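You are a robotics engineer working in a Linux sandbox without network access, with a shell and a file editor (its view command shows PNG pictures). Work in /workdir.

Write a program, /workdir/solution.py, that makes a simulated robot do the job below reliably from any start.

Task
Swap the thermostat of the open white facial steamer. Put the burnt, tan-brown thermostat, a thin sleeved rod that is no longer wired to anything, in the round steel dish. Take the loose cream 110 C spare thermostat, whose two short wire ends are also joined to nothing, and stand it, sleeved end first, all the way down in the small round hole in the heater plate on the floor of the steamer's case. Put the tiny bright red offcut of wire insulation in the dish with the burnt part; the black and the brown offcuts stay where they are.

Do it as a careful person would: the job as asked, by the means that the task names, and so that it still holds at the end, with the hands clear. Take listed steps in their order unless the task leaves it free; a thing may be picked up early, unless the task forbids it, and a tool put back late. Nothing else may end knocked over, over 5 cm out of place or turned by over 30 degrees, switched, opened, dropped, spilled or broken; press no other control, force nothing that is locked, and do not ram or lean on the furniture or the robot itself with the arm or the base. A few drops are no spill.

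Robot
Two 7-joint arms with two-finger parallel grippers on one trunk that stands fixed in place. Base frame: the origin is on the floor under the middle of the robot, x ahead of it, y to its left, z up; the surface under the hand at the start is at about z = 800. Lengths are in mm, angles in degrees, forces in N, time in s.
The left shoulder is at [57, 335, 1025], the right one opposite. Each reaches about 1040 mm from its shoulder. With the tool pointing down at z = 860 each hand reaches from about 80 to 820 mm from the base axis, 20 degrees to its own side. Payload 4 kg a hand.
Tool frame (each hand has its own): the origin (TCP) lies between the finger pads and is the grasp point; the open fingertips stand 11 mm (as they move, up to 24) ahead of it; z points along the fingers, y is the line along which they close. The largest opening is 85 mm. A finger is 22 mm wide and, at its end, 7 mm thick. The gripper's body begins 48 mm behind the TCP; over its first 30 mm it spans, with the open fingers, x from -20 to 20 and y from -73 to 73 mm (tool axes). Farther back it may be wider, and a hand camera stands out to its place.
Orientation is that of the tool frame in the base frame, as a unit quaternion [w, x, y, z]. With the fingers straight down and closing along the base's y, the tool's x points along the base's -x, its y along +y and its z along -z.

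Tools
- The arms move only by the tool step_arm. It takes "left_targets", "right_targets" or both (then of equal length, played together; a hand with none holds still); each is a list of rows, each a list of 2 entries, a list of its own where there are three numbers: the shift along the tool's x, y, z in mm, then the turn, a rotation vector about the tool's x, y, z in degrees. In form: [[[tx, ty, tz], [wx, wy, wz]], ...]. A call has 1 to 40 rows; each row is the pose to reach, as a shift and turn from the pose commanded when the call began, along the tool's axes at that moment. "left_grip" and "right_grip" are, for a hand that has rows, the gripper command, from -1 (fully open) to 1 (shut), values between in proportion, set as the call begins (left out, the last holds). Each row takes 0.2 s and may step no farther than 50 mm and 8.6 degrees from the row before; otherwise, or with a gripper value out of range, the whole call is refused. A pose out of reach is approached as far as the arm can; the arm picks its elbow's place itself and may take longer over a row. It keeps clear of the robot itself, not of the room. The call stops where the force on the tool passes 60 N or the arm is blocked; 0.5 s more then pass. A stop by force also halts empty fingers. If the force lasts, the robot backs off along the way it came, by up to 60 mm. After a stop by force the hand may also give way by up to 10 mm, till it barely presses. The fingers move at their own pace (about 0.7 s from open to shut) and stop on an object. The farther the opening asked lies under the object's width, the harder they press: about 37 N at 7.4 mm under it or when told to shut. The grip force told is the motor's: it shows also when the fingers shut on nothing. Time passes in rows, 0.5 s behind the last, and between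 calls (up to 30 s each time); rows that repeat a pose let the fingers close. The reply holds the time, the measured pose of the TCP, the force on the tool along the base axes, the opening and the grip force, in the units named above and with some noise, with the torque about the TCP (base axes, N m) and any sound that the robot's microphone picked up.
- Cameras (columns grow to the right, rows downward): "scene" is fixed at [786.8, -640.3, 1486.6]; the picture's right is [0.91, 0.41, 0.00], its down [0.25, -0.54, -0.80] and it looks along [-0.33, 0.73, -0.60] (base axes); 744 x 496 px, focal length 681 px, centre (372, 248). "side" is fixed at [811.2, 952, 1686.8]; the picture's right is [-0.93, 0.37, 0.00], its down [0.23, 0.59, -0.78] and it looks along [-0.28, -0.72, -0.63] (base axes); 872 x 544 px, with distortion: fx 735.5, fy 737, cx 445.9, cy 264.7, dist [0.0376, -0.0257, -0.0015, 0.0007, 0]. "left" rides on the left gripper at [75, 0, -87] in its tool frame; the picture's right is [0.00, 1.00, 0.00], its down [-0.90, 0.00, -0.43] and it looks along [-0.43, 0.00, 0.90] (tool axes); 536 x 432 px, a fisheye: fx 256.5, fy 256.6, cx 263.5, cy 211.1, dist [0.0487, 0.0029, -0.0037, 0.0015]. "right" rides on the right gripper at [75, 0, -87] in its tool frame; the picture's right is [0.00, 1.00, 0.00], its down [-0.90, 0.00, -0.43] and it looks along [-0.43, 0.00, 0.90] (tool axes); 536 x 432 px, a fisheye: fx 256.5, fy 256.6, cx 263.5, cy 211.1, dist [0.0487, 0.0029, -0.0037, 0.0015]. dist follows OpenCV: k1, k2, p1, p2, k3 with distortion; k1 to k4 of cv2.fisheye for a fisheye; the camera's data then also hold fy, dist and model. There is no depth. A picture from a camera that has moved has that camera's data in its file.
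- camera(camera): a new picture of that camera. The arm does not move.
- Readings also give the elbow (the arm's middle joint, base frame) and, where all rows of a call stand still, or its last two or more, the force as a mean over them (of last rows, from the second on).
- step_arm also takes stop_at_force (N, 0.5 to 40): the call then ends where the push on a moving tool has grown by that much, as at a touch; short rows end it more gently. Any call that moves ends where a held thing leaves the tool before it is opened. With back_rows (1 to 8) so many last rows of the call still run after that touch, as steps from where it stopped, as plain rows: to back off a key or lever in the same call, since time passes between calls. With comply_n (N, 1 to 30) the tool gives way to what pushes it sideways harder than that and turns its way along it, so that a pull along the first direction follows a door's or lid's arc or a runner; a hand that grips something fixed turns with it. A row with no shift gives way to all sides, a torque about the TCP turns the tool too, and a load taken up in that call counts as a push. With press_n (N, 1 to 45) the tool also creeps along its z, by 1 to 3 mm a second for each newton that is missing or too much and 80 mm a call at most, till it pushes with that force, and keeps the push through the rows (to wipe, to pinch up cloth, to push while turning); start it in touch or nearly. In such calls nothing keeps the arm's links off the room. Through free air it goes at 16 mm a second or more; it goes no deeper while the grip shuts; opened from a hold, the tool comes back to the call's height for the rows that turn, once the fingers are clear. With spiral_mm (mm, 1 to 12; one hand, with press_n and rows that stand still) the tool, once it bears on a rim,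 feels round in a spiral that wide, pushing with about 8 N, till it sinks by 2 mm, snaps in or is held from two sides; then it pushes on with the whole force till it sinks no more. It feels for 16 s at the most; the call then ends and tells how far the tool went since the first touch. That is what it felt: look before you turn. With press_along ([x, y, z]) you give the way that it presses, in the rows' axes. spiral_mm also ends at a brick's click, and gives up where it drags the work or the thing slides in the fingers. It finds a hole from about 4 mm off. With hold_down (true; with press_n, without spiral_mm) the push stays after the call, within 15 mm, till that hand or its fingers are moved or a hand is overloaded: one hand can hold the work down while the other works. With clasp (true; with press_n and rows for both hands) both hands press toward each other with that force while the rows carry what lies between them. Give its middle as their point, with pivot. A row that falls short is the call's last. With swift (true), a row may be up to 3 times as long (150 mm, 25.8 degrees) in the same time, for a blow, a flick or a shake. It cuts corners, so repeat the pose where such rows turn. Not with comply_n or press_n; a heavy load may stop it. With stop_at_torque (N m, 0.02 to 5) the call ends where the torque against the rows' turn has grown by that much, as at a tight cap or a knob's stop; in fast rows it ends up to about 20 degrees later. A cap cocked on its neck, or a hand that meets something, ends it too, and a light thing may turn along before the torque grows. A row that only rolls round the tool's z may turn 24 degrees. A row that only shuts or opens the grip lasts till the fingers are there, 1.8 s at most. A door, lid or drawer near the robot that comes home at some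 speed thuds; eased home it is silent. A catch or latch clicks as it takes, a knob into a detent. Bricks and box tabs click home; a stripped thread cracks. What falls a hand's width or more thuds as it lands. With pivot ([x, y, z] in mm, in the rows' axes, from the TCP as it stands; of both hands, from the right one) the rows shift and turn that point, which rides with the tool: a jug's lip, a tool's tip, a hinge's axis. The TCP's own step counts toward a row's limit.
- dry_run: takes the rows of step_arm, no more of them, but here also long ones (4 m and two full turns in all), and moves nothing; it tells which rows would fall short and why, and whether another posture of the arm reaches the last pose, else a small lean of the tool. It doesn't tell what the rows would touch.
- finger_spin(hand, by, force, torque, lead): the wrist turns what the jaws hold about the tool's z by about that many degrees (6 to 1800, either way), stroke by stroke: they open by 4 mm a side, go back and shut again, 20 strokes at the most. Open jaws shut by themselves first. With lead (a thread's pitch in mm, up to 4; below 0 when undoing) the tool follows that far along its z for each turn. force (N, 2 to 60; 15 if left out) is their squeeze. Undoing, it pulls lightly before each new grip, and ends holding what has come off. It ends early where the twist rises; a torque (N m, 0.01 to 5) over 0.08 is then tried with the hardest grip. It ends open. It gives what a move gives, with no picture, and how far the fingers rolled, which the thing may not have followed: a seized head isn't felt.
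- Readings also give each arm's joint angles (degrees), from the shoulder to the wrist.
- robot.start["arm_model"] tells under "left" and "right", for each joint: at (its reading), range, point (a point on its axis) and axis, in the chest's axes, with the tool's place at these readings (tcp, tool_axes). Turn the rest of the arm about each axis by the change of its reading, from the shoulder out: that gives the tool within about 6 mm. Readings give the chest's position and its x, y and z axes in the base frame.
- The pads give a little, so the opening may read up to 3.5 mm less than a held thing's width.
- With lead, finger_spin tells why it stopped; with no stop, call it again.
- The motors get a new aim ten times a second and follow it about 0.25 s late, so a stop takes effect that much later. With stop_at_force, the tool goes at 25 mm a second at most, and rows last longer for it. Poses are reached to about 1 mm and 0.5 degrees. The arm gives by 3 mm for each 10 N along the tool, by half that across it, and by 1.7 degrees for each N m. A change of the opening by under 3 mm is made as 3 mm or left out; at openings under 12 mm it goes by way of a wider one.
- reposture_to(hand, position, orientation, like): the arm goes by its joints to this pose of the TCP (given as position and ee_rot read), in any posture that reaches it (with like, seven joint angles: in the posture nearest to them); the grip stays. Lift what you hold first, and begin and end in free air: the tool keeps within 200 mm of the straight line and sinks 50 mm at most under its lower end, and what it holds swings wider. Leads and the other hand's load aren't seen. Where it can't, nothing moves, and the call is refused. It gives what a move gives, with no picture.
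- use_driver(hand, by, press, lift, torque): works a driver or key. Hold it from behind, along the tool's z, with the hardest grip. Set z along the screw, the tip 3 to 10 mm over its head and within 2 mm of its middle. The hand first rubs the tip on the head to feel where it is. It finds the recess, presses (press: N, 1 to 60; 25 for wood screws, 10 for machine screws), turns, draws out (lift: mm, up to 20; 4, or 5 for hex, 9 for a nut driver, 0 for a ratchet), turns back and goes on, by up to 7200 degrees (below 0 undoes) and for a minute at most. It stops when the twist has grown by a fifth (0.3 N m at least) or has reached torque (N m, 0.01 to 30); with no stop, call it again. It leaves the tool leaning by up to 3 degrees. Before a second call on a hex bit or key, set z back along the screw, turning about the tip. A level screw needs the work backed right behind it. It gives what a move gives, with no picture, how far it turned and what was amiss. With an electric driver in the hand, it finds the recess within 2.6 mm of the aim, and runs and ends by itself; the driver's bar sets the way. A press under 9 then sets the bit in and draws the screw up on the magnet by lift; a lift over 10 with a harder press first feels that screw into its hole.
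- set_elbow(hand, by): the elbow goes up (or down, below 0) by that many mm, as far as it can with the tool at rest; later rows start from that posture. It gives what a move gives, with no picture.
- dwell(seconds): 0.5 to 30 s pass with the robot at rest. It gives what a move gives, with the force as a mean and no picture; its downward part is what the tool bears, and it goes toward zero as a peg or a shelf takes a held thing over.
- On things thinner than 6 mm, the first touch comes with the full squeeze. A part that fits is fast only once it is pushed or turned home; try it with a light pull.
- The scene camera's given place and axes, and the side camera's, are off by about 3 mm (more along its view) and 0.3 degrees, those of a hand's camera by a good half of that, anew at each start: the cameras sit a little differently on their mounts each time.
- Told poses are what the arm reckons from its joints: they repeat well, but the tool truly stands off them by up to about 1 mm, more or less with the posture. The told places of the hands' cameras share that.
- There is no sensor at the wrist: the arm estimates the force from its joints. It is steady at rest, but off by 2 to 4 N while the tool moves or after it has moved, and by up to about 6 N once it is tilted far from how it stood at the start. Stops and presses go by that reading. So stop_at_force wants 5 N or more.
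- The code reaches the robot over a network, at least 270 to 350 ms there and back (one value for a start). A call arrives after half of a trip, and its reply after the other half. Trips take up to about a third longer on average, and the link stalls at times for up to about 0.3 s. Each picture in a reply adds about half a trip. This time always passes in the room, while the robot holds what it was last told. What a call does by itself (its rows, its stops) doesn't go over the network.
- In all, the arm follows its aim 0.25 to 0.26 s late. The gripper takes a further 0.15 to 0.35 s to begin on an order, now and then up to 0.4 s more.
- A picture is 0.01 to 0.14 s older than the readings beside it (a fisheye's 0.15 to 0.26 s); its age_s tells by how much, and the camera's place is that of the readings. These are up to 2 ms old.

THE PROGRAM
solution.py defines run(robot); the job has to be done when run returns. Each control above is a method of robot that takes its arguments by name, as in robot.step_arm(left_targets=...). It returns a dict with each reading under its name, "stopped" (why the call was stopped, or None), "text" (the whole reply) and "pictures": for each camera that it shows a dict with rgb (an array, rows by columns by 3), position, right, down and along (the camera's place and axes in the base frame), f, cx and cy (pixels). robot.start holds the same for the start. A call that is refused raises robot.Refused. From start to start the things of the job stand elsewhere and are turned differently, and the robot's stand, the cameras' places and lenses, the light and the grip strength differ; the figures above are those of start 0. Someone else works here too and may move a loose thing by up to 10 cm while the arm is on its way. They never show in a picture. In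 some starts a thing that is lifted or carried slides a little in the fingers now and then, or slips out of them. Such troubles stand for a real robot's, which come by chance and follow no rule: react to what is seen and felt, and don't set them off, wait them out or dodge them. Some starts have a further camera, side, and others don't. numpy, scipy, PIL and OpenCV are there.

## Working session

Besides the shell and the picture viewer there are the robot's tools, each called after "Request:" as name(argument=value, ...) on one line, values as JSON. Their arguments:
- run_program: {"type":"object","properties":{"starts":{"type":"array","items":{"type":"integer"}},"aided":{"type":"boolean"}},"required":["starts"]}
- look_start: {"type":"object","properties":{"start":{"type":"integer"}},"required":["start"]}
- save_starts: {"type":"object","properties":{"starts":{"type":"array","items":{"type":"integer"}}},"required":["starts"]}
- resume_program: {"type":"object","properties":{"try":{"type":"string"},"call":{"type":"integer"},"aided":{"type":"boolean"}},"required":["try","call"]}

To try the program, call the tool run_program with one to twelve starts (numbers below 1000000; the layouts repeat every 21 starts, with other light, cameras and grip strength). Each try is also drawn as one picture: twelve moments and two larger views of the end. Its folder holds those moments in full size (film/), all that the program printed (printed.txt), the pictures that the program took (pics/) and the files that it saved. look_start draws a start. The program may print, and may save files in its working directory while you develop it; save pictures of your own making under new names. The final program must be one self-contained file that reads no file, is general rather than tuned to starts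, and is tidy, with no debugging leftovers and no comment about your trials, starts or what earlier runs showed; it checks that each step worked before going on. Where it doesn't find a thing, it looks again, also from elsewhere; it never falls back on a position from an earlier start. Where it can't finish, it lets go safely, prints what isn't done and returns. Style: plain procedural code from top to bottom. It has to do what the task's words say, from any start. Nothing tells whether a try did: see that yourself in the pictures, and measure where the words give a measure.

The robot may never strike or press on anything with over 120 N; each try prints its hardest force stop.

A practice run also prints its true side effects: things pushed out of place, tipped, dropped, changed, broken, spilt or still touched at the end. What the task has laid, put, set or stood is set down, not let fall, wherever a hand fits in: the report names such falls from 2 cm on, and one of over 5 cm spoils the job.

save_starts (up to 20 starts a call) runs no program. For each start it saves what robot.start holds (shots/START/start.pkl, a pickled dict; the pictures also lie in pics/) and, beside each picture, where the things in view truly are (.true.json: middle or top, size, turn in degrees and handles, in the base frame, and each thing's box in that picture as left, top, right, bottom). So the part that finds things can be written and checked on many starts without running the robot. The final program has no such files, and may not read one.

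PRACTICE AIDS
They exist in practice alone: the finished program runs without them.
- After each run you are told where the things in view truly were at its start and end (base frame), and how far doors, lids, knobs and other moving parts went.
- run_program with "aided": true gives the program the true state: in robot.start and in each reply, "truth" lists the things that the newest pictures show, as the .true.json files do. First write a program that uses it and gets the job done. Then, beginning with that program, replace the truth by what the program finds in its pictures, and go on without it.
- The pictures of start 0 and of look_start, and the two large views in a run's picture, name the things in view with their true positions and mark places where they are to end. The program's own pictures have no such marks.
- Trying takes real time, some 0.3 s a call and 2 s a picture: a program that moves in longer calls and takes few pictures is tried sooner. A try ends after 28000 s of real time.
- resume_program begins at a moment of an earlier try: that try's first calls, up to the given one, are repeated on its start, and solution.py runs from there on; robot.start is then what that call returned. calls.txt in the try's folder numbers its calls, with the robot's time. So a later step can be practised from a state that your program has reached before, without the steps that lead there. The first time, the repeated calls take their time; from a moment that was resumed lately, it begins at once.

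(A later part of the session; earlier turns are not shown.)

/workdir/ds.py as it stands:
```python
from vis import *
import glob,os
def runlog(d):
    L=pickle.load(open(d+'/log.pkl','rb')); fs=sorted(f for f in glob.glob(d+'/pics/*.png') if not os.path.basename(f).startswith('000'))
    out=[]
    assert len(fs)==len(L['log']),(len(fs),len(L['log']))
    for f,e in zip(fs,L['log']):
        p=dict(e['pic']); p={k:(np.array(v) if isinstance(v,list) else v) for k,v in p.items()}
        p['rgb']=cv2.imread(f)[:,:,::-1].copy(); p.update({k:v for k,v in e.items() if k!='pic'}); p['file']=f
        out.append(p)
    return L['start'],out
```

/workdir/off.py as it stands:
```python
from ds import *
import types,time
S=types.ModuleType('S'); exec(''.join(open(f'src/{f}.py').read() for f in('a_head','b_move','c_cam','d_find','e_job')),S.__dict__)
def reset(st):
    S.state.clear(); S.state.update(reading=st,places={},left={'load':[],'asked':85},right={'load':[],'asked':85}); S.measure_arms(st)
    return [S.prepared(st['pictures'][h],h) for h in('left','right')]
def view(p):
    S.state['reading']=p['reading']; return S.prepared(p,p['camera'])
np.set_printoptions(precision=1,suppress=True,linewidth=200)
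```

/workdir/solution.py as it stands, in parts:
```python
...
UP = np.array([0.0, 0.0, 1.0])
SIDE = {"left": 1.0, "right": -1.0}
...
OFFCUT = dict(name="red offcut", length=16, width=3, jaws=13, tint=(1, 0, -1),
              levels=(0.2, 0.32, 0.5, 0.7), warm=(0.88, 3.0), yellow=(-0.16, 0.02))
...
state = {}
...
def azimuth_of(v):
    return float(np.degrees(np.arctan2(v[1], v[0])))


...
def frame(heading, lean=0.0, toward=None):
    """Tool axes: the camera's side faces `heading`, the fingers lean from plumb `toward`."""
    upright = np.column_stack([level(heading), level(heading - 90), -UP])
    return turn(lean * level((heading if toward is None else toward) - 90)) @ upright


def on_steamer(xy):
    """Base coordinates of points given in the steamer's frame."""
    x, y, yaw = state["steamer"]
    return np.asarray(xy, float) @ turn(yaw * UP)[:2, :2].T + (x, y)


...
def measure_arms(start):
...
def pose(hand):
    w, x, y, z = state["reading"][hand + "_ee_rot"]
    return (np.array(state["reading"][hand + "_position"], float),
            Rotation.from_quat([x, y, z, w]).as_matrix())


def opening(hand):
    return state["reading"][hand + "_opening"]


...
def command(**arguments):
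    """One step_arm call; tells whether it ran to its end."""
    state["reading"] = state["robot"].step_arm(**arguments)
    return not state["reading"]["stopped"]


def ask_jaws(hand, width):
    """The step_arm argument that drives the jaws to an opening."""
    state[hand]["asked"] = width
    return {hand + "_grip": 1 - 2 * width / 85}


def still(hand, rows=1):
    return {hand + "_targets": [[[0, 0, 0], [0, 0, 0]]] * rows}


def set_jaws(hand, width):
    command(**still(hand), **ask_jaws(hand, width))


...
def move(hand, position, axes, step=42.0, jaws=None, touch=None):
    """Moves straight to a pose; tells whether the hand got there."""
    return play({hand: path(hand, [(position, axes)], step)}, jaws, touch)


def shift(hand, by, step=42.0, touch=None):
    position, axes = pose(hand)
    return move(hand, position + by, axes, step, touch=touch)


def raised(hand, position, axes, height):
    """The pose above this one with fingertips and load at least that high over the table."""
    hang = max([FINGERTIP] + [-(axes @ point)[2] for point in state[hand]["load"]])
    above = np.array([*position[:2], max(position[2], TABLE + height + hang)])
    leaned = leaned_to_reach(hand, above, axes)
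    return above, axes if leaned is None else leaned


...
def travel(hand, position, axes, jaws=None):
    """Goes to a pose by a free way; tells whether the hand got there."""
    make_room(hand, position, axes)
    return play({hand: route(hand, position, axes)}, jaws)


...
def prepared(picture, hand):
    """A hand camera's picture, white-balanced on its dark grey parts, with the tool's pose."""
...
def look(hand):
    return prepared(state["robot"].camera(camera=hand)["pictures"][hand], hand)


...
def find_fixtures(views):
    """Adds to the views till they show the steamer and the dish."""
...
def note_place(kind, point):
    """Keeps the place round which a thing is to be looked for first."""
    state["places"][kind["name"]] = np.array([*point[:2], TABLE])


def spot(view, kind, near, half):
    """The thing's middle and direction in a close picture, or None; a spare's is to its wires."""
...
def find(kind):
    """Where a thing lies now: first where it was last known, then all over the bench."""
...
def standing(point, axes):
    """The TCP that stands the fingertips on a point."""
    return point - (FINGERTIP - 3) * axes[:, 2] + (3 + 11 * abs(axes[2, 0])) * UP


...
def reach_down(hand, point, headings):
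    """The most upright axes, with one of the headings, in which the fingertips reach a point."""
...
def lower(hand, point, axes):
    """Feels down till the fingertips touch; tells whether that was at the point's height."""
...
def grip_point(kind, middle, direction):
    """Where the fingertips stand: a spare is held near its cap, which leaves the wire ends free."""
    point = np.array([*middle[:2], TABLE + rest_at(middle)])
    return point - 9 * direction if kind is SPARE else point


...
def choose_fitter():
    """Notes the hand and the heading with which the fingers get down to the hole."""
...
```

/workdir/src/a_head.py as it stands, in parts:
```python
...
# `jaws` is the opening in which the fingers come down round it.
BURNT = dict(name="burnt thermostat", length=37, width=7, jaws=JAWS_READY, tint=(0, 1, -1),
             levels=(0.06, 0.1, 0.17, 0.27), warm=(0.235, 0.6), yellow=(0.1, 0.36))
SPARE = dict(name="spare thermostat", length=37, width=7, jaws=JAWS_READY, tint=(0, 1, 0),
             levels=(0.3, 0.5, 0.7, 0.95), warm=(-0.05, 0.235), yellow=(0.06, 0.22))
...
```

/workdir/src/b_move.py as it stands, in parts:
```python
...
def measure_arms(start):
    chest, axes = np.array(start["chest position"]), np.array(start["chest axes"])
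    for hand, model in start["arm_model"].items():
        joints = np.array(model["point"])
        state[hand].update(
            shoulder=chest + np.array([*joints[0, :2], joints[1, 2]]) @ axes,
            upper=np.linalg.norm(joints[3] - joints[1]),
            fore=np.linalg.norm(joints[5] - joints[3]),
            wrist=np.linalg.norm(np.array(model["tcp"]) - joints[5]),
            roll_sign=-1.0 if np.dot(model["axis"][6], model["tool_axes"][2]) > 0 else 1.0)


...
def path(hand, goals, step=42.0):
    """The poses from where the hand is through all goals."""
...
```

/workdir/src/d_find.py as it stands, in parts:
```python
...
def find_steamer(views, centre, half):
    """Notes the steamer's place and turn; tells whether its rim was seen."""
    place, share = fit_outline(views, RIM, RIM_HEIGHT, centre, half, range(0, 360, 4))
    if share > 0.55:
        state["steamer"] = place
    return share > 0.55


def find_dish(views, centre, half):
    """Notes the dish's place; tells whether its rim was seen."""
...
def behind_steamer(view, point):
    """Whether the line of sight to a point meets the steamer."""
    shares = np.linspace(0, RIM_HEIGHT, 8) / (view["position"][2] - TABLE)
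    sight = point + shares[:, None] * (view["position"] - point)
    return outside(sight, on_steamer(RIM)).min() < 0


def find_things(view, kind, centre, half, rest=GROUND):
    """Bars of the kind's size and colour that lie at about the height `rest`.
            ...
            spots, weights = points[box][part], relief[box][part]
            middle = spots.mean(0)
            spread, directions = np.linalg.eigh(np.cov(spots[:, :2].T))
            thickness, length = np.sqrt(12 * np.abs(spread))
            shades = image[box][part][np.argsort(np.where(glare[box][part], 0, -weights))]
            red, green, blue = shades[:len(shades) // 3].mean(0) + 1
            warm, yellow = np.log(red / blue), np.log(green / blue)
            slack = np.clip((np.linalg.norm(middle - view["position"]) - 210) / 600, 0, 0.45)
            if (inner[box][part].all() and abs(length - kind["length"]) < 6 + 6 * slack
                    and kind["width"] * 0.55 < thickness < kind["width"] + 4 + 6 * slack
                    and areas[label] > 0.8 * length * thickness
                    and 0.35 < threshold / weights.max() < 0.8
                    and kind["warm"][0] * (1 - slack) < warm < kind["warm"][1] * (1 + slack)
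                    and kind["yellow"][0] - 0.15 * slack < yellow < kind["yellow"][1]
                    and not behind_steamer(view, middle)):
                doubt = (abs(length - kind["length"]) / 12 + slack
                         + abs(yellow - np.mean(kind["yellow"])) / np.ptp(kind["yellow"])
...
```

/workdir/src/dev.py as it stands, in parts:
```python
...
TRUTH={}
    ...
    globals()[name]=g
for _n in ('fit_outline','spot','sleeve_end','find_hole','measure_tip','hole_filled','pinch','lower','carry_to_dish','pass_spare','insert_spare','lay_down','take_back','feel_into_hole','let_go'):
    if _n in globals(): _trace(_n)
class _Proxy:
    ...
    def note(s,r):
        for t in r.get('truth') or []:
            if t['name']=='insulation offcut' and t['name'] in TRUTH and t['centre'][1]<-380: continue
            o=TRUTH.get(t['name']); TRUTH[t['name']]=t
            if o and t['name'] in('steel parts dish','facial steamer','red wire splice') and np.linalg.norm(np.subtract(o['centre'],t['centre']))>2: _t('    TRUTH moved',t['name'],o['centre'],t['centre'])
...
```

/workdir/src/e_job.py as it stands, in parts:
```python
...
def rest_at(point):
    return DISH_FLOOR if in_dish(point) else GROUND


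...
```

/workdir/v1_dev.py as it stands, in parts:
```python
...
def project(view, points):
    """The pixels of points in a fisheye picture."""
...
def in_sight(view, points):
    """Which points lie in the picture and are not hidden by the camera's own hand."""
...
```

View /workdir/v/a.png

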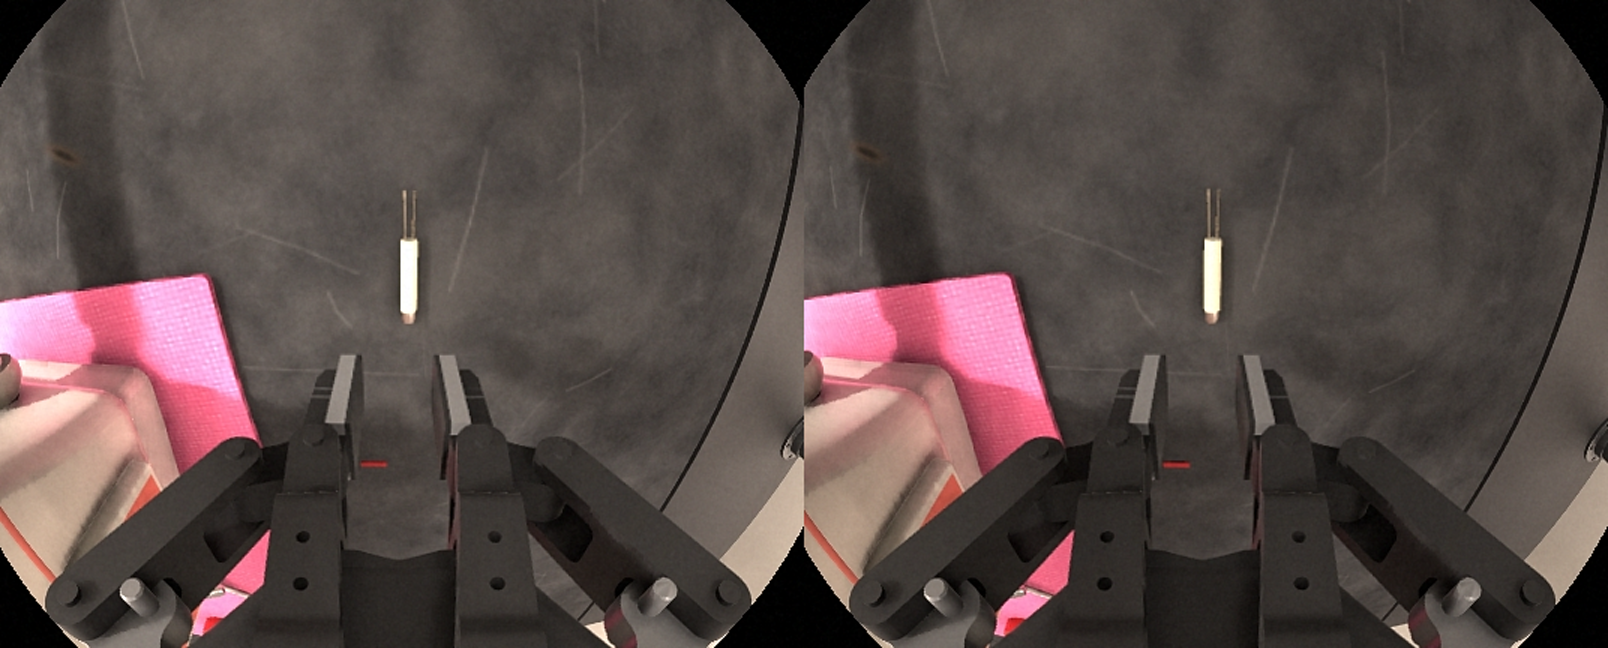

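```bash
cd /workdir && cat > t7.py <<'E'
from off import *
import sys,inspect
src=''.join(open(f'src/{f}.py').read() for f in('d_find',))
src=src.replace('            if (inner[box][part].all() and','            DBG.append((middle,threshold,weights.max(),length,thickness,areas[label]/length/thickness,warm,yellow,slack,glare[box][part].mean()))\n            if (inner[box][part].all() and')
S.DBG=[]; exec(src,S.__dict__)
K={'burnt thermostat':S.BURNT,'spare thermostat':S.SPARE,'insulation offcut':S.OFFCUT}
rows={k:[] for k in K}
for d in sorted(glob.glob('runs/01[1-9]_*')+glob.glob('runs/0[2-9]?_*')):
    if d.startswith('runs/013') or not os.path.exists(d+'/log.pkl'): continue
    try: st,P=runlog(d)
    except Exception as e: print(d,e); continue
    V=reset(st)
    if not P or P[0]['truth'] is None: continue
    S.find_steamer([view(P[0]),view(P[1])],(600,0),450)
    S.find_dish([view(P[0]),view(P[1])]+V,(550,0),560)
    off0=None
    for i,p in enumerate(P):
        if not any(w in p['who'] for w in('inspect','look<take','carry_to_dish')): continue
        v=view(p)
        for t in p['truth']:
            if t['name'] not in K: continue
            c=np.array(t['centre'])
            if c[2]>822 or np.linalg.norm(c-v['position'])>420 or not S.in_sight(v,c[None]+np.array([[25,25,0],[-25,-25,0],[25,-25,0],[-25,25,0]])).all(): continue
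            if t['name']=='insulation offcut' and (c[1]<-380 or c[0]>700): continue
            if S.behind_steamer(v,c): continue
            S.DBG.clear(); th=S.find_things(v,K[t['name']],c,70,S.rest_at(c))
            ok=[x for x in th if np.linalg.norm(x[1][:2]-c[:2])<20]
            near=[x for x in S.DBG if np.linalg.norm(x[0][:2]-c[:2])<20 and .35<x[1]/x[2]<.8]
            rows[t['name']].append((d[5:],i,p['who'][5:15],round(np.linalg.norm(c-v['position'])),round(ok[0][0],2) if ok else None,[np.round(x[1:],2).tolist() for x in near], [round(x[0],2) for x in th if np.linalg.norm(x[1][:2]-c[:2])>=20]))
for k,r in rows.items():
    print('==',k,len(r),'missed',sum(x[4] is None or x[4]>.25 for x in r),'worst doubts',sorted([x[4] for x in r if x[4] is not None])[-5:])
    A=np.array([x[5][len(x[5])//2] for x in r if x[5]]); 
    for j,n in enumerate('thr wmax len thick fill warm yellow slack glare'.split()): print('  ',n,np.round(np.quantile(A[:,j],[0,.05,.5,.95,1]),2).tolist())
    for x in r:
        if x[4] is None or x[4]>.1 or x[6]: print(x)
E
python3 t7.py | cut -c1-330
```

```text
== burnt thermostat 50 missed 3 worst doubts [np.float64(-0.09), np.float64(-0.08), np.float64(-0.06), np.float64(0.1), np.float64(0.17)]
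   thr [0.06, 0.06, 0.17, 0.27, 0.27]
   wmax [0.13, 0.16, 0.25, 0.55, 0.56]
   len [24.92, 30.03, 33.7, 38.85, 39.49]
   thick [4.17, 4.6, 7.43, 11.45, 12.03]
   fill [0.59, 0.91, 1.01, 1.03, 1.03]
   warm [0.29, 0.31, 0.33, 0.37, 0.4]
   yellow [0.19, 0.2, 0.23, 0.25, 0.28]
   slack [0.0, 0.0, 0.12, 0.3, 0.33]
   glare [0.0, 0.0, 0.0, 0.02, 0.48]
('011_start1', 6, 'look_at<in', 367, None, [[0.1, 0.19, 35.45, 9.7, 0.73, 0.34, 0.25, 0.25, 0.0]], [])
('012_start6', 21, 'carry_to_d', 175, None, [[0.1, 0.24, 26.19, 7.26, 1.01, 0.35, 0.24, 0.0, 0.0], [0.17, 0.24, 24.92, 5.35, 1.01, 0.36, 0.25, 0.0, 0.0]], [])
('012_start7', 6, 'look_at<in', 411, None, [[0.06, 0.16, 31.92, 8.81, 0.59, 0.4, 0.28, 0.33, 0.0]], [])
('014_start13', 12, 'look_at<in', 377, np.float64(0.17), [[0.06, 0.13, 33.03, 12.03, 1.01, 0.32, 0.22, 0.28, 0.0]], [])
== spare thermostat 34 missed 1 worst doubts [np.float64(-0.77), np.float64(-0.76), np.float64(-0.75), np.float64(-0.74), np.float64(-0.73)]
   thr [0.7, 0.7, 0.7, 0.95, 0.95]
   wmax [1.26, 1.32, 1.42, 1.55, 1.57]
   len [33.82, 34.14, 36.7, 44.68, 48.2]
   thick [6.66, 6.76, 7.32, 7.94, 8.02]
   fill [0.94, 0.95, 1.01, 1.03, 1.03]
   warm [-0.06, 0.06, 0.11, 0.13, 0.15]
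   yellow [0.02, 0.09, 0.12, 0.14, 0.14]
   slack [0.0, 0.0, 0.06, 0.13, 0.13]
   glare [0.0, 0.0, 0.32, 0.76, 0.92]
('014_start11', 7, 'take<fit_s', 174, None, [[0.5, 1.26, 38.52, 7.76, 1.02, -0.03, 0.03, 0.0, 0.8], [0.7, 1.26, 36.6, 7.2, 1.01, -0.06, 0.02, 0.0, 0.92], [0.95, 1.26, 34.77, 6.39, 1.01, -0.1, 0.0, 0.0, 0.99]], [])
== insulation offcut 81 missed 1 worst doubts [np.float64(-0.75), np.float64(-0.66), np.float64(-0.64), np.float64(-0.48), np.float64(-0.14)]
   thr [0.32, 0.5, 0.7, 0.7, 0.7]
   wmax [0.45, 0.82, 0.92, 1.16, 1.19]
   len [11.06, 13.25, 15.38, 16.35, 16.79]
   thick [2.02, 2.97, 4.0, 5.85, 6.13]
   fill [1.01, 1.01, 1.03, 1.04, 1.04]
   warm [0.49, 0.93, 1.02, 1.27, 1.34]
   yellow [-0.08, -0.07, -0.05, -0.01, 0.01]
   slack [0.0, 0.0, 0.13, 0.2, 0.2]
   glare [0.0, 0.0, 0.0, 0.0, 0.02]
('014_start13', 16, 'look_at<in', 282, None, [[0.2, 0.45, 14.03, 3.24, 1.03, 0.46, -0.02, 0.12, 0.0], [0.32, 0.45, 11.93, 2.08, 1.02, 0.49, -0.01, 0.12, 0.0]], [])
```

```bash
cd /workdir && cat > t8.py <<'E'
from off import *
ims=[]
for d,i,name in (('014_start13',16,'insulation offcut'),('012_start6',21,'burnt thermostat'),('011_start1',6,'burnt thermostat'),('012_start7',6,'burnt thermostat'),('014_start13',12,'burnt thermostat')):
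    st,P=runlog('runs/'+d); reset(st); p=P[i]; v=view(p)
    for t in p['truth']:
        if t['name']==name and np.linalg.norm(np.array(t['centre'])-v['position'])<420:
            print(d,i,p['who'],t['centre'])
            u,w=S.project(v,np.array(t['centre'])); c=cv2.getRectSubPix(p['rgb'],(100,100),(float(u),float(w)))
            ims.append(cv2.resize(c[:,:,::-1],None,fx=3,fy=3,interpolation=cv2.INTER_CUBIC)); break
cv2.imwrite('v/a.png',np.hstack(ims))
E
python3 t8.py
```

```text
014_start13 16 look<look_at<inspect [395.0, 138.0, 816.0]
012_start6 21 look<carry_to_dish<put_in_dish [380.0, 290.0, 818.0]
011_start1 6 look<look_at<inspect [350.0, 47.0, 818.0]
012_start7 6 look<look_at<inspect [412.0, 118.0, 818.0]
014_start13 12 look<look_at<inspect [392.0, 177.0, 818.0]
```

View /workdir/v/a.png

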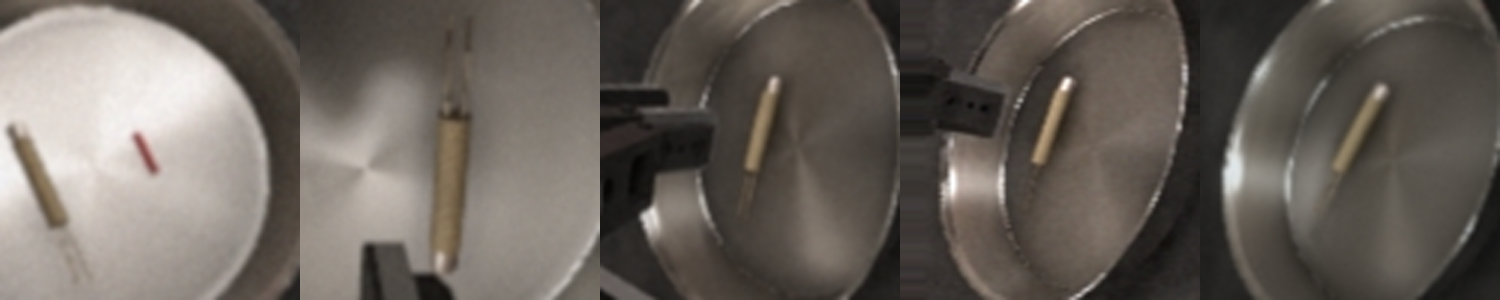

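```bash
cd /workdir && cat > t9.py <<'E'
from off import *
import sys,inspect
src=''.join(open(f'src/{f}.py').read() for f in('d_find',))
src=src.replace('            if (inner[box][part].all() and','            DBG.append((middle,threshold,weights.max(),length,thickness,areas[label]/length/thickness,warm,yellow,slack,red,green,blue,np.median(image[...,1])))\n            if (inner[box][part].all() and')
S.DBG=[]; exec(src,S.__dict__)
rows={}
for d in sorted(glob.glob('runs/01[1-9]_*')+glob.glob('runs/0[2-9]?_*')):
    if d.startswith('runs/013') or not os.path.exists(d+'/log.pkl'): continue
    try: st,P=runlog(d)
    except Exception as e: print(d,e); continue
    V=reset(st)
    if not P or P[0]['truth'] is None: continue
    S.find_steamer([view(P[0]),view(P[1])],(600,0),450)
    S.find_dish([view(P[0]),view(P[1])]+V,(550,0),560)
    for i,p in enumerate(P):
        v=view(p)
        for t in p['truth']:
            if t['name']!='insulation offcut': continue
            c=np.array(t['centre']); dist=np.linalg.norm(c-v['position'])
            if c[2]>822 or dist>470 or not S.in_sight(v,c[None]+np.array([[12,12,0],[-12,-12,0],[12,-12,0],[-12,12,0]])).all(): continue
            if S.behind_steamer(v,c): continue
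            tag='black' if c[1]<-380 else 'brown' if c[0]>700 else 'dish' if c[2]>810 else 'red'
            S.DBG.clear(); th=S.find_things(v,S.OFFCUT,c,20,S.rest_at(c))
            near=[x for x in S.DBG if np.linalg.norm(x[0][:2]-c[:2])<12 and .35<x[1]/x[2]<.8]
            rows.setdefault(tag,[]).append((round(dist),d[5:],i,round(float(th[0][0]),2) if th else None,np.round(near[-1][2:],2).tolist() if near else None))
for k,r in rows.items():
    print('==',k,len(r),'accepted',sum(x[3] is not None for x in r))
    if k in('dish','brown'):
        for x in sorted(r)[:45]: print(x)
E
python3 t9.py | cut -c1-230
```

```text
== brown 32 accepted 0
(253, '014_start12', 3, None, [0.65, 14.02, 4.93, 0.99, 0.79, 0.08, 0.08, 93.66, 45.88, 42.53, 40.86])
(253, '014_start13', 3, None, [0.66, 15.1, 4.86, 1.0, 0.8, 0.07, 0.07, 96.11, 46.05, 43.06, 39.19])
(253, '014_start16', 3, None, [0.64, 14.36, 4.78, 1.03, 0.79, 0.07, 0.07, 88.48, 42.81, 40.04, 38.5])
(254, '012_start7', 3, None, [0.6, 17.23, 6.0, 1.02, 0.71, 0.05, 0.07, 91.6, 47.07, 44.81, 42.75])
(254, '014_start18', 3, None, [0.66, 14.78, 4.74, 1.0, 0.8, 0.08, 0.07, 98.68, 48.2, 44.55, 41.68])
(255, '012_start4', 3, None, [0.73, 14.89, 4.92, 1.02, 0.83, 0.09, 0.07, 108.24, 51.81, 47.42, 44.78])
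(255, '012_start6', 3, None, [0.59, 16.72, 6.34, 1.03, 0.73, 0.06, 0.07, 87.89, 44.74, 42.18, 39.77])
(255, '012_start8', 3, None, [0.66, 14.36, 4.88, 1.03, 0.83, 0.07, 0.07, 83.33, 38.99, 36.4, 34.51])
(255, '012_start9', 3, None, [0.64, 14.33, 4.52, 1.02, 0.76, 0.08, 0.08, 118.35, 59.67, 55.23, 50.87])
(255, '014_start11', 3, None, [0.61, 16.79, 6.33, 1.03, 0.71, 0.06, 0.07, 143.63, 75.18, 70.84, 64.61])
(255, '014_start14', 3, None, [0.65, 14.64, 4.54, 1.03, 0.77, 0.08, 0.07, 112.04, 55.67, 51.64, 47.73])
(256, '011_start2', 3, None, [0.69, 15.12, 4.97, 1.02, 0.86, 0.11, 0.08, 83.27, 39.34, 35.38, 36.29])
(256, '012_start10', 3, None, [0.61, 16.47, 6.49, 1.03, 0.73, 0.05, 0.07, 96.72, 48.91, 46.57, 45.15])
(256, '014_start15', 3, None, [0.65, 14.62, 4.83, 1.02, 0.8, 0.09, 0.07, 87.18, 42.56, 39.06, 38.12])
(256, '014_start17', 3, None, [0.63, 14.6, 4.68, 1.02, 0.77, 0.06, 0.07, 107.59, 52.72, 49.81, 43.08])
(258, '011_start1', 3, None, [0.64, 14.87, 4.58, 1.03, 0.79, 0.08, 0.07, 96.38, 47.22, 43.77, 38.86])
(323, '012_start8', 2, None, [0.53, 14.67, 6.07, 1.04, 0.68, 0.05, 0.19, 85.22, 45.31, 43.28, 41.04])
(324, '012_start7', 2, None, [0.56, 14.86, 5.94, 1.02, 0.66, 0.06, 0.19, 84.86, 46.75, 43.98, 38.91])
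(324, '014_start15', 2, None, [0.55, 15.7, 6.51, 1.03, 0.71, 0.07, 0.19, 86.26, 45.29, 42.39, 38.59])
(325, '014_start11', 2, None, [0.54, 14.53, 5.83, 1.02, 0.64, 0.06, 0.19, 114.94, 64.07, 60.34, 65.11])
(325, '014_start12', 2, None, [0.54, 15.19, 6.53, 1.03, 0.69, 0.06, 0.19, 73.07, 38.87, 36.58, 36.36])
(326, '011_start2', 2, None, [0.55, 14.77, 5.69, 1.03, 0.67, 0.07, 0.19, 79.11, 43.18, 40.35, 39.62])
(326, '012_start10', 2, None, [0.55, 14.62, 6.38, 1.03, 0.71, 0.07, 0.19, 82.6, 43.4, 40.64, 40.01])
(326, '012_start4', 2, None, [0.52, 14.71, 5.69, 1.03, 0.65, 0.07, 0.19, 93.11, 52.23, 48.58, 45.38])
(326, '012_start6', 2, None, [0.5, 13.24, 5.44, 1.03, 0.64, 0.06, 0.19, 79.36, 44.41, 41.73, 42.59])
(326, '012_start9', 2, None, [0.59, 15.36, 6.43, 1.04, 0.71, 0.07, 0.19, 109.53, 57.62, 53.99, 52.84])
(326, '014_start18', 2, None, [0.55, 15.0, 6.3, 1.04, 0.65, 0.06, 0.19, 99.82, 55.34, 51.88, 45.69])
(327, '011_start1', 2, None, [0.54, 15.11, 6.33, 1.04, 0.69, 0.06, 0.19, 84.84, 45.33, 42.63, 38.11])
(327, '014_start13', 2, None, [0.57, 15.25, 6.55, 1.02, 0.7, 0.06, 0.19, 92.75, 48.72, 46.07, 43.6])
(327, '014_start14', 2, None, [0.57, 14.94, 6.54, 1.03, 0.69, 0.07, 0.19, 96.36, 52.09, 48.55, 44.19])
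(327, '014_start16', 2, None, [0.54, 15.65, 6.57, 1.03, 0.67, 0.06, 0.19, 103.12, 55.89, 52.7, 46.96])
(327, '014_start17', 2, None, [0.54, 14.85, 5.92, 1.03, 0.66, 0.05, 0.19, 93.32, 51.11, 48.38, 42.86])
== red 78 accepted 78
== dish 19 accepted 18
(171, '014_start16', 17, -0.91, [0.78, 14.87, 2.02, 1.01, 0.97, -0.04, 0.0, 116.77, 42.76, 44.3, 201.17])
(172, '014_start11', 19, -1.03, [1.01, 14.92, 2.26, 1.01, 1.26, -0.02, 0.0, 161.54, 45.02, 45.98, 125.27])
(172, '014_start13', 15, -0.96, [0.86, 15.62, 2.53, 1.01, 1.08, -0.03, 0.0, 141.35, 46.91, 48.17, 157.33])
(172, '014_start14', 17, -1.0, [0.94, 14.15, 1.98, 1.02, 1.13, -0.03, 0.0, 167.09, 52.7, 54.06, 155.35])
(174, '011_start2', 15, -1.12, [0.92, 14.25, 2.24, 1.04, 1.17, -0.05, 0.0, 114.68, 33.78, 35.42, 87.19])
(174, '012_start9', 22, -1.11, [1.05, 15.27, 2.68, 1.03, 1.27, -0.04, 0.0, 170.45, 46.17, 48.07, 100.08])
(174, '014_start17', 21, -0.58, [0.72, 13.57, 2.0, 1.01, 0.94, -0.0, 0.0, 131.1, 51.31, 51.44, 181.07])
(175, '011_start1', 17, -1.14, [0.94, 14.61, 2.38, 1.03, 1.15, -0.05, 0.0, 169.31, 51.41, 53.82, 119.39])
(175, '012_start4', 18, -0.92, [0.79, 14.58, 2.04, 1.01, 0.99, -0.04, 0.0, 123.1, 43.94, 45.54, 206.07])
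(175, '012_start8', 18, -0.87, [0.86, 15.07, 2.5, 1.03, 1.06, -0.01, 0.0, 134.85, 46.29, 46.68, 176.11])
(176, '012_start7', 18, -1.15, [0.94, 14.41, 1.95, 1.03, 1.15, -0.05, 0.0, 152.92, 46.31, 48.47, 173.95])
(270, '014_start12', 16, -0.82, [0.9, 11.96, 2.2, 1.03, 1.06, -0.02, 0.1, 174.98, 59.76, 60.86, 163.45])
(272, '014_start18', 16, -0.14, [0.7, 11.06, 2.32, 1.04, 0.79, -0.01, 0.1, 181.64, 81.63, 82.32, 196.07])
(276, '014_start16', 18, -0.64, [0.82, 13.49, 3.02, 1.04, 0.96, -0.01, 0.11, 121.55, 46.02, 46.63, 114.28])
(277, '014_start11', 20, -0.66, [0.88, 13.76, 1.7, 0.97, 1.07, 0.02, 0.11, 147.72, 51.52, 50.73, 158.79])
(277, '014_start15', 16, -0.75, [0.88, 10.83, 1.85, 1.05, 1.1, -0.01, 0.11, 102.92, 34.03, 34.39, 96.69])
(277, '014_start17', 22, -0.76, [0.88, 11.37, 2.04, 1.03, 1.08, -0.02, 0.11, 129.85, 43.3, 44.23, 121.48])
(278, '014_start14', 18, -0.48, [0.73, 12.32, 2.97, 1.04, 0.87, -0.02, 0.11, 133.22, 55.21, 56.06, 119.22])
(282, '014_start13', 16, None, [0.45, 11.93, 2.08, 1.02, 0.49, -0.01, 0.12, 118.84, 72.34, 72.92, 204.31])
```

```bash
cd /workdir && cat > exp2.py <<'E'

def run(robot):
    state.clear()
    state.update(robot=robot, reading=robot.start, places={},
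                 **{hand: {"load": [], "asked": 85} for hand in SIDE})
    measure_arms(robot.start)
    find_fixtures([prepared(robot.start["pictures"][hand], hand) for hand in SIDE]); choose_fitter()
    hand='right'; res={}
    home=np.array([*on_steamer([-245,-30]),802.])
    thing=find(OFFCUT)
    for rep in range(6):
      for cfg in ((0,14.5),(8,14.5),(0,0),(8,12),(0,12)):
        press,width=cfg
        for k in range(3):
            hs=[azimuth_of(thing[1])+90,azimuth_of(thing[1])+270]
            axes=reach_down(hand,grip_point(OFFCUT,*thing),hs)
            travel(hand,*raised(hand,standing(grip_point(OFFCUT,*thing)-8*axes[:,0],axes),axes,50),jaws=26)
            again=spot(look(hand),OFFCUT,thing[0],60)
            if again and np.linalg.norm(again[0]-thing[0])<25: break
            thing=again or find(OFFCUT)
        thing=again
        hs=[azimuth_of(thing[1])+90,azimuth_of(thing[1])+270]
        axes=reach_down(hand,grip_point(OFFCUT,*thing),hs)
        lower(hand,grip_point(OFFCUT,*thing),axes)
        z0=pose(hand)[0][2]
        if press:
            command(**still(hand,3),press_n=press); z0=pose(hand)[0][2]
            command(**still(hand,3),press_n=press,**ask_jaws(hand,width))
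        else: set_jaws(hand,width)
        z1=pose(hand)[0][2]; o1=opening(hand); g=state['reading'][hand+'_gripper_force']
        shift(hand,25*UP); o2=opening(hand)
        a2=frame(20*rep-50); move(hand,standing(home,a2)+25*UP+[0,-60,0],a2); move(hand,standing(home,a2)+15*UP,a2); o3=opening(hand)
        look(hand); t=TRUTH['insulation offcut']; p,R=pose(hand); q=R.T@(np.array(t['centre'])-p)
        ok=np.linalg.norm(q)<28
        res.setdefault(cfg,[]).append(f"{'OK' if ok else 'xx'} {z1-z0:.1f} {o1}/{o3} g{g:.0f} z{q[2]:.1f}")
        if ok:
            lower(hand,home,a2); set_jaws(hand,26); thing=(home,a2[:,1])
        else: note_place(OFFCUT,thing[0])
        shift(hand,40*UP)
    for k,v in res.items(): print(k,' | '.join(v))
E
cp solution.py v2_dev.py
python3 - <<'E'
s=''.join(open(f'src/{f}.py').read() for f in('a_head','b_move','c_cam','d_find','e_job'))
open('solution.py','w').write(s+open('exp2.py').read()+open('src/dev.py').read())
E
```

```text
(no output)
```

Request:
run_program(starts=[17,11], aided=true)

```text
start 17: the program ran to its end; ended at 649 s after 408 calls; force stops 0; side effects: none; picture: runs/015_start17/film.png
truly, at the start (base frame, mm): burnt thermostat middle [769.0, 220.0, 809.0], turned -90.0 degrees; steel parts dish middle [353.0, 261.0, 821.0], turned -73.0 degrees; spare thermostat middle [480.0, -181.0, 804.0], turned 0.0 degrees; heater hole top [723.0, -40.0, 819.0], turned -90.0 degrees; insulation offcut middle [500.0, -50.0, 802.0], turned -90.0 degrees; heat knob middle [595.0, -74.0, 889.0], turned to 35.0 degrees (shut -35.0, open 35.0); steamer power switch middle [592.0, -19.0, 884.0], turned to -25.0 degrees (shut -25.0, open 25.0); wired thermostat middle [646.0, -82.0, 844.0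], turned 177.0 degrees; white switch lead middle [655.0, 13.0, 900.0]; thermostat lead middle [664.0, -54.0, 861.0]; thermostat lead middle [649.0, -30.0, 842.0]; red wire splice middle [705.0, -48.0, 882.0], turned 106.0 degrees; facial steamer middle [695.0, -57.0, 875.0], turned -90.0 degrees; brown wire splice middle [669.0, -35.0, 842.0], turned 16.0 degrees; white lamp lead middle [669.0, 26.0, 881.0]; steam nozzle middle [695.0, -300.0, 870.0], turned to -0.0 degrees (shut 0.0, open 90.0)
truly, at the end (base frame, mm): burnt thermostat middle [769.0, 220.0, 809.0], turned -90.0 degrees; steel parts dish middle [353.0, 261.0, 821.0], turned -73.0 degrees; spare thermostat middle [480.0, -181.0, 804.0], turned 0.0 degrees; heater hole top [723.0, -40.0, 819.0], turned -90.0 degrees; insulation offcut middle [450.0, -90.0, 802.0], turned -130.0 degrees; heat knob middle [595.0, -74.0, 889.0], turned to 35.0 degrees (shut -35.0, open 35.0); steamer power switch middle [592.0, -19.0, 884.0], turned to -25.0 degrees (shut -25.0, open 25.0); wired thermostat middle [646.0, -82.0, 844.0], turned 177.0 degrees; thermostat lead middle [649.0, -30.0, 842.0]; thermostat lead middle [664.0, -54.0, 861.0]; brown wire splice middle [669.0, -35.0, 842.0], turned 16.0 degrees; white switch lead middle [655.0, 13.0, 900.0]; brown wire middle [669.0, 5.0, 851.0]; facial steamer middle [695.0, -57.0, 875.0], turned -90.0 degrees; white lamp lead middle [669.0, 26.0, 881.0]; red wire splice middle [705.0, -48.0, 882.0], turned 106.0 degrees
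truly, parts that move: heat knob turns from -35 (shut) to 35 (open) degrees: 35 at the start, 35 to 35 on the way, 35 at the end; steamer power switch turns from -25 (shut) to 25 (open) degrees: -25 at the start, -25 to -25 on the way, -25 at the end; steam nozzle turns from 0 (shut) to 90 (open) degrees: -0 at the start, -0 to -0 on the way, -0 at the end
(0, 14.5) OK 0.4 16.0/16.0 g19 z22.4 | OK 0.4 16.0/16.0 g19 z22.4 | OK 0.4 16.0/16.0 g19 z22.1 | OK 0.4 16.0/16.0 g20 z22.2 | OK 0.5 16.0/16.0 g19 z22.1 | OK 0.5 16.0/16.0 g19 z23.0
(8, 14.5) OK 0.3 16.0/16.0 g19 z22.3 | OK 0.3 16.0/16.0 g20 z22.1 | OK 0.6 16.0/16.0 g19 z22.4 | OK 0.3 16.0/16.0 g19 z22.6 | OK 0.5 16.0/16.0 g19 z22.5 | OK 0.7 16.0/16.0 g19 z22.1
(0, 0) OK 0.4 16.0/16.0 g34 z22.2 | OK 0.4 16.0/16.0 g34 z22.6 | OK 0.5 16.0/16.0 g34 z22.9 | OK 0.4 16.0/16.0 g34 z22.9 | OK 0.4 16.0/16.0 g34 z22.3 | OK 0.5 16.0/16.0 g34 z22.1
(8, 12) OK 0.5 16.0/16.0 g20 z22.2 | OK 0.6 16.0/16.0 g19 z22.2 | OK 0.5 16.0/16.0 g18 z22.5 | OK 0.7 16.0/16.0 g20 z23.2 | OK 0.3 16.0/16.0 g20 z22.3 | OK 0.5 16.0/16.0 g20 z22.9
(0, 12) OK 0.4 16.0/16.0 g19 z22.2 | OK 0.5 16.0/16.0 g20 z22.4 | OK 0.4 16.0/16.0 g20 z23.3 | OK 0.5 16.0/16.0 g20 z22.7 | OK 0.5 16.0/16.0 g20 z22.7 | OK 0.6 16.0/16.0 g19 z22.9

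start 11: the program ran to its end; ended at 652 s after 408 calls; force stops 0; side effects: none; picture: runs/015_start11/film.png
truly, at the start (base frame, mm): burnt thermostat middle [769.0, 170.0, 809.0], turned -90.0 degrees; steel parts dish middle [365.0, 365.0, 821.0], turned -24.0 degrees; spare thermostat middle [480.0, -231.0, 804.0], turned 0.0 degrees; insulation offcut middle [500.0, -100.0, 802.0], turned -90.0 degrees; steamer power switch middle [592.0, -69.0, 884.0], turned to -25.0 degrees (shut -25.0, open 25.0); white switch lead middle [655.0, -37.0, 900.0]; heat knob middle [595.0, -124.0, 889.0], turned to 35.0 degrees (shut -35.0, open 35.0); white lamp lead middle [669.0, -24.0, 881.0]; insulating tape middle [700.0, 235.0, 814.0], turned 50.0 degrees; steamer cord middle [593.0, 391.0, 807.0]; brown wire middle [669.0, -45.0, 851.0]; red wire middle [696.0, -60.0, 884.0]; blue wire middle [711.0, -36.0, 871.0]; thermostat lead middle [649.0, -80.0, 842.0]; blackened fuse middle [670.0, 370.0, 803.0], turned -11.0 degrees; thermostat lead middle [664.0, -104.0, 861.0]
truly, at the end (base frame, mm): burnt thermostat middle [769.0, 170.0, 809.0], turned -90.0 degrees; steel parts dish middle [365.0, 365.0, 821.0], turned -24.0 degrees; spare thermostat middle [480.0, -231.0, 804.0], turned 0.0 degrees; insulation offcut middle [450.0, -137.0, 802.0], turned -130.0 degrees; heat knob middle [595.0, -124.0, 889.0], turned to 35.0 degrees (shut -35.0, open 35.0); steamer power switch middle [592.0, -69.0, 884.0], turned to -25.0 degrees (shut -25.0, open 25.0); thermostat lead middle [649.0, -80.0, 842.0]; thermostat lead middle [664.0, -104.0, 861.0]; white switch lead middle [655.0, -37.0, 900.0]; brown wire middle [669.0, -45.0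, 851.0]; facial steamer middle [695.0, -108.0, 875.0], turned -90.0 degrees; arm set screw middle [691.0, -142.0, 886.0], turned to 0.0 degrees (shut 0.0, open 540.0); white lamp lead middle [669.0, -24.0, 881.0]; red wire splice middle [705.0, -98.0, 882.0], turned 106.0 degrees; red wire middle [696.0, -60.0, 884.0]; heater wire middle [712.0, -52.0, 857.0]
truly, parts that move: steamer power switch turns from -25 (shut) to 25 (open) degrees: -25 at the start, -25 to -25 on the way, -25 at the end; heat knob turns from -35 (shut) to 35 (open) degrees: 35 at the start, 35 to 35 on the way, 35 at the end; arm set screw turns from 0 (shut) to 540 (open) degrees: 0 at the start, 0 to 0 on the way, 0 at the end; steam nozzle turns from 0 (shut) to 90 (open) degrees: -0 at the start, -0 to -0 on the way, -0 at the end
(0, 14.5) OK 0.4 16.0/16.0 g19 z23.4 | OK 0.4 16.0/16.0 g20 z22.3 | OK 0.5 16.0/16.0 g20 z23.1 | OK 0.3 16.0/16.0 g20 z23.1 | OK 0.5 16.0/16.0 g19 z22.4 | OK 0.5 16.0/16.0 g20 z22.4
(8, 14.5) OK 0.5 16.0/16.0 g18 z22.9 | OK 0.4 16.0/16.0 g19 z22.4 | OK 0.3 16.0/16.0 g20 z22.1 | OK 0.2 16.0/16.0 g18 z23.0 | OK 0.5 16.0/16.0 g19 z22.7 | OK 0.5 16.0/16.0 g20 z22.8
(0, 0) OK 0.4 16.0/16.0 g42 z22.4 | OK 0.4 16.0/16.0 g42 z22.7 | OK 0.4 16.0/16.0 g42 z23.2 | OK 0.5 16.0/16.0 g42 z22.8 | OK 0.5 16.0/16.0 g42 z22.5 | OK 0.4 16.0/16.0 g42 z22.7
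(8, 12) OK 0.5 16.0/16.0 g20 z22.7 | OK 0.6 16.0/16.0 g20 z22.3 | OK 0.2 16.0/16.0 g18 z22.7 | OK 0.3 16.0/16.0 g21 z22.5 | OK 0.4 16.0/16.0 g20 z22.3 | OK 0.4 16.0/16.0 g21 z22.6
(0, 12) OK 0.4 16.0/16.0 g21 z22.6 | OK 0.4 16.0/16.0 g18 z23.0 | OK 0.4 16.0/16.0 g20 z22.4 | OK 0.5 16.0/16.0 g18 z22.5 | OK 0.4 16.0/16.0 g19 z23.2 | OK 0.3 16.0/16.0 g20 z23.2
```

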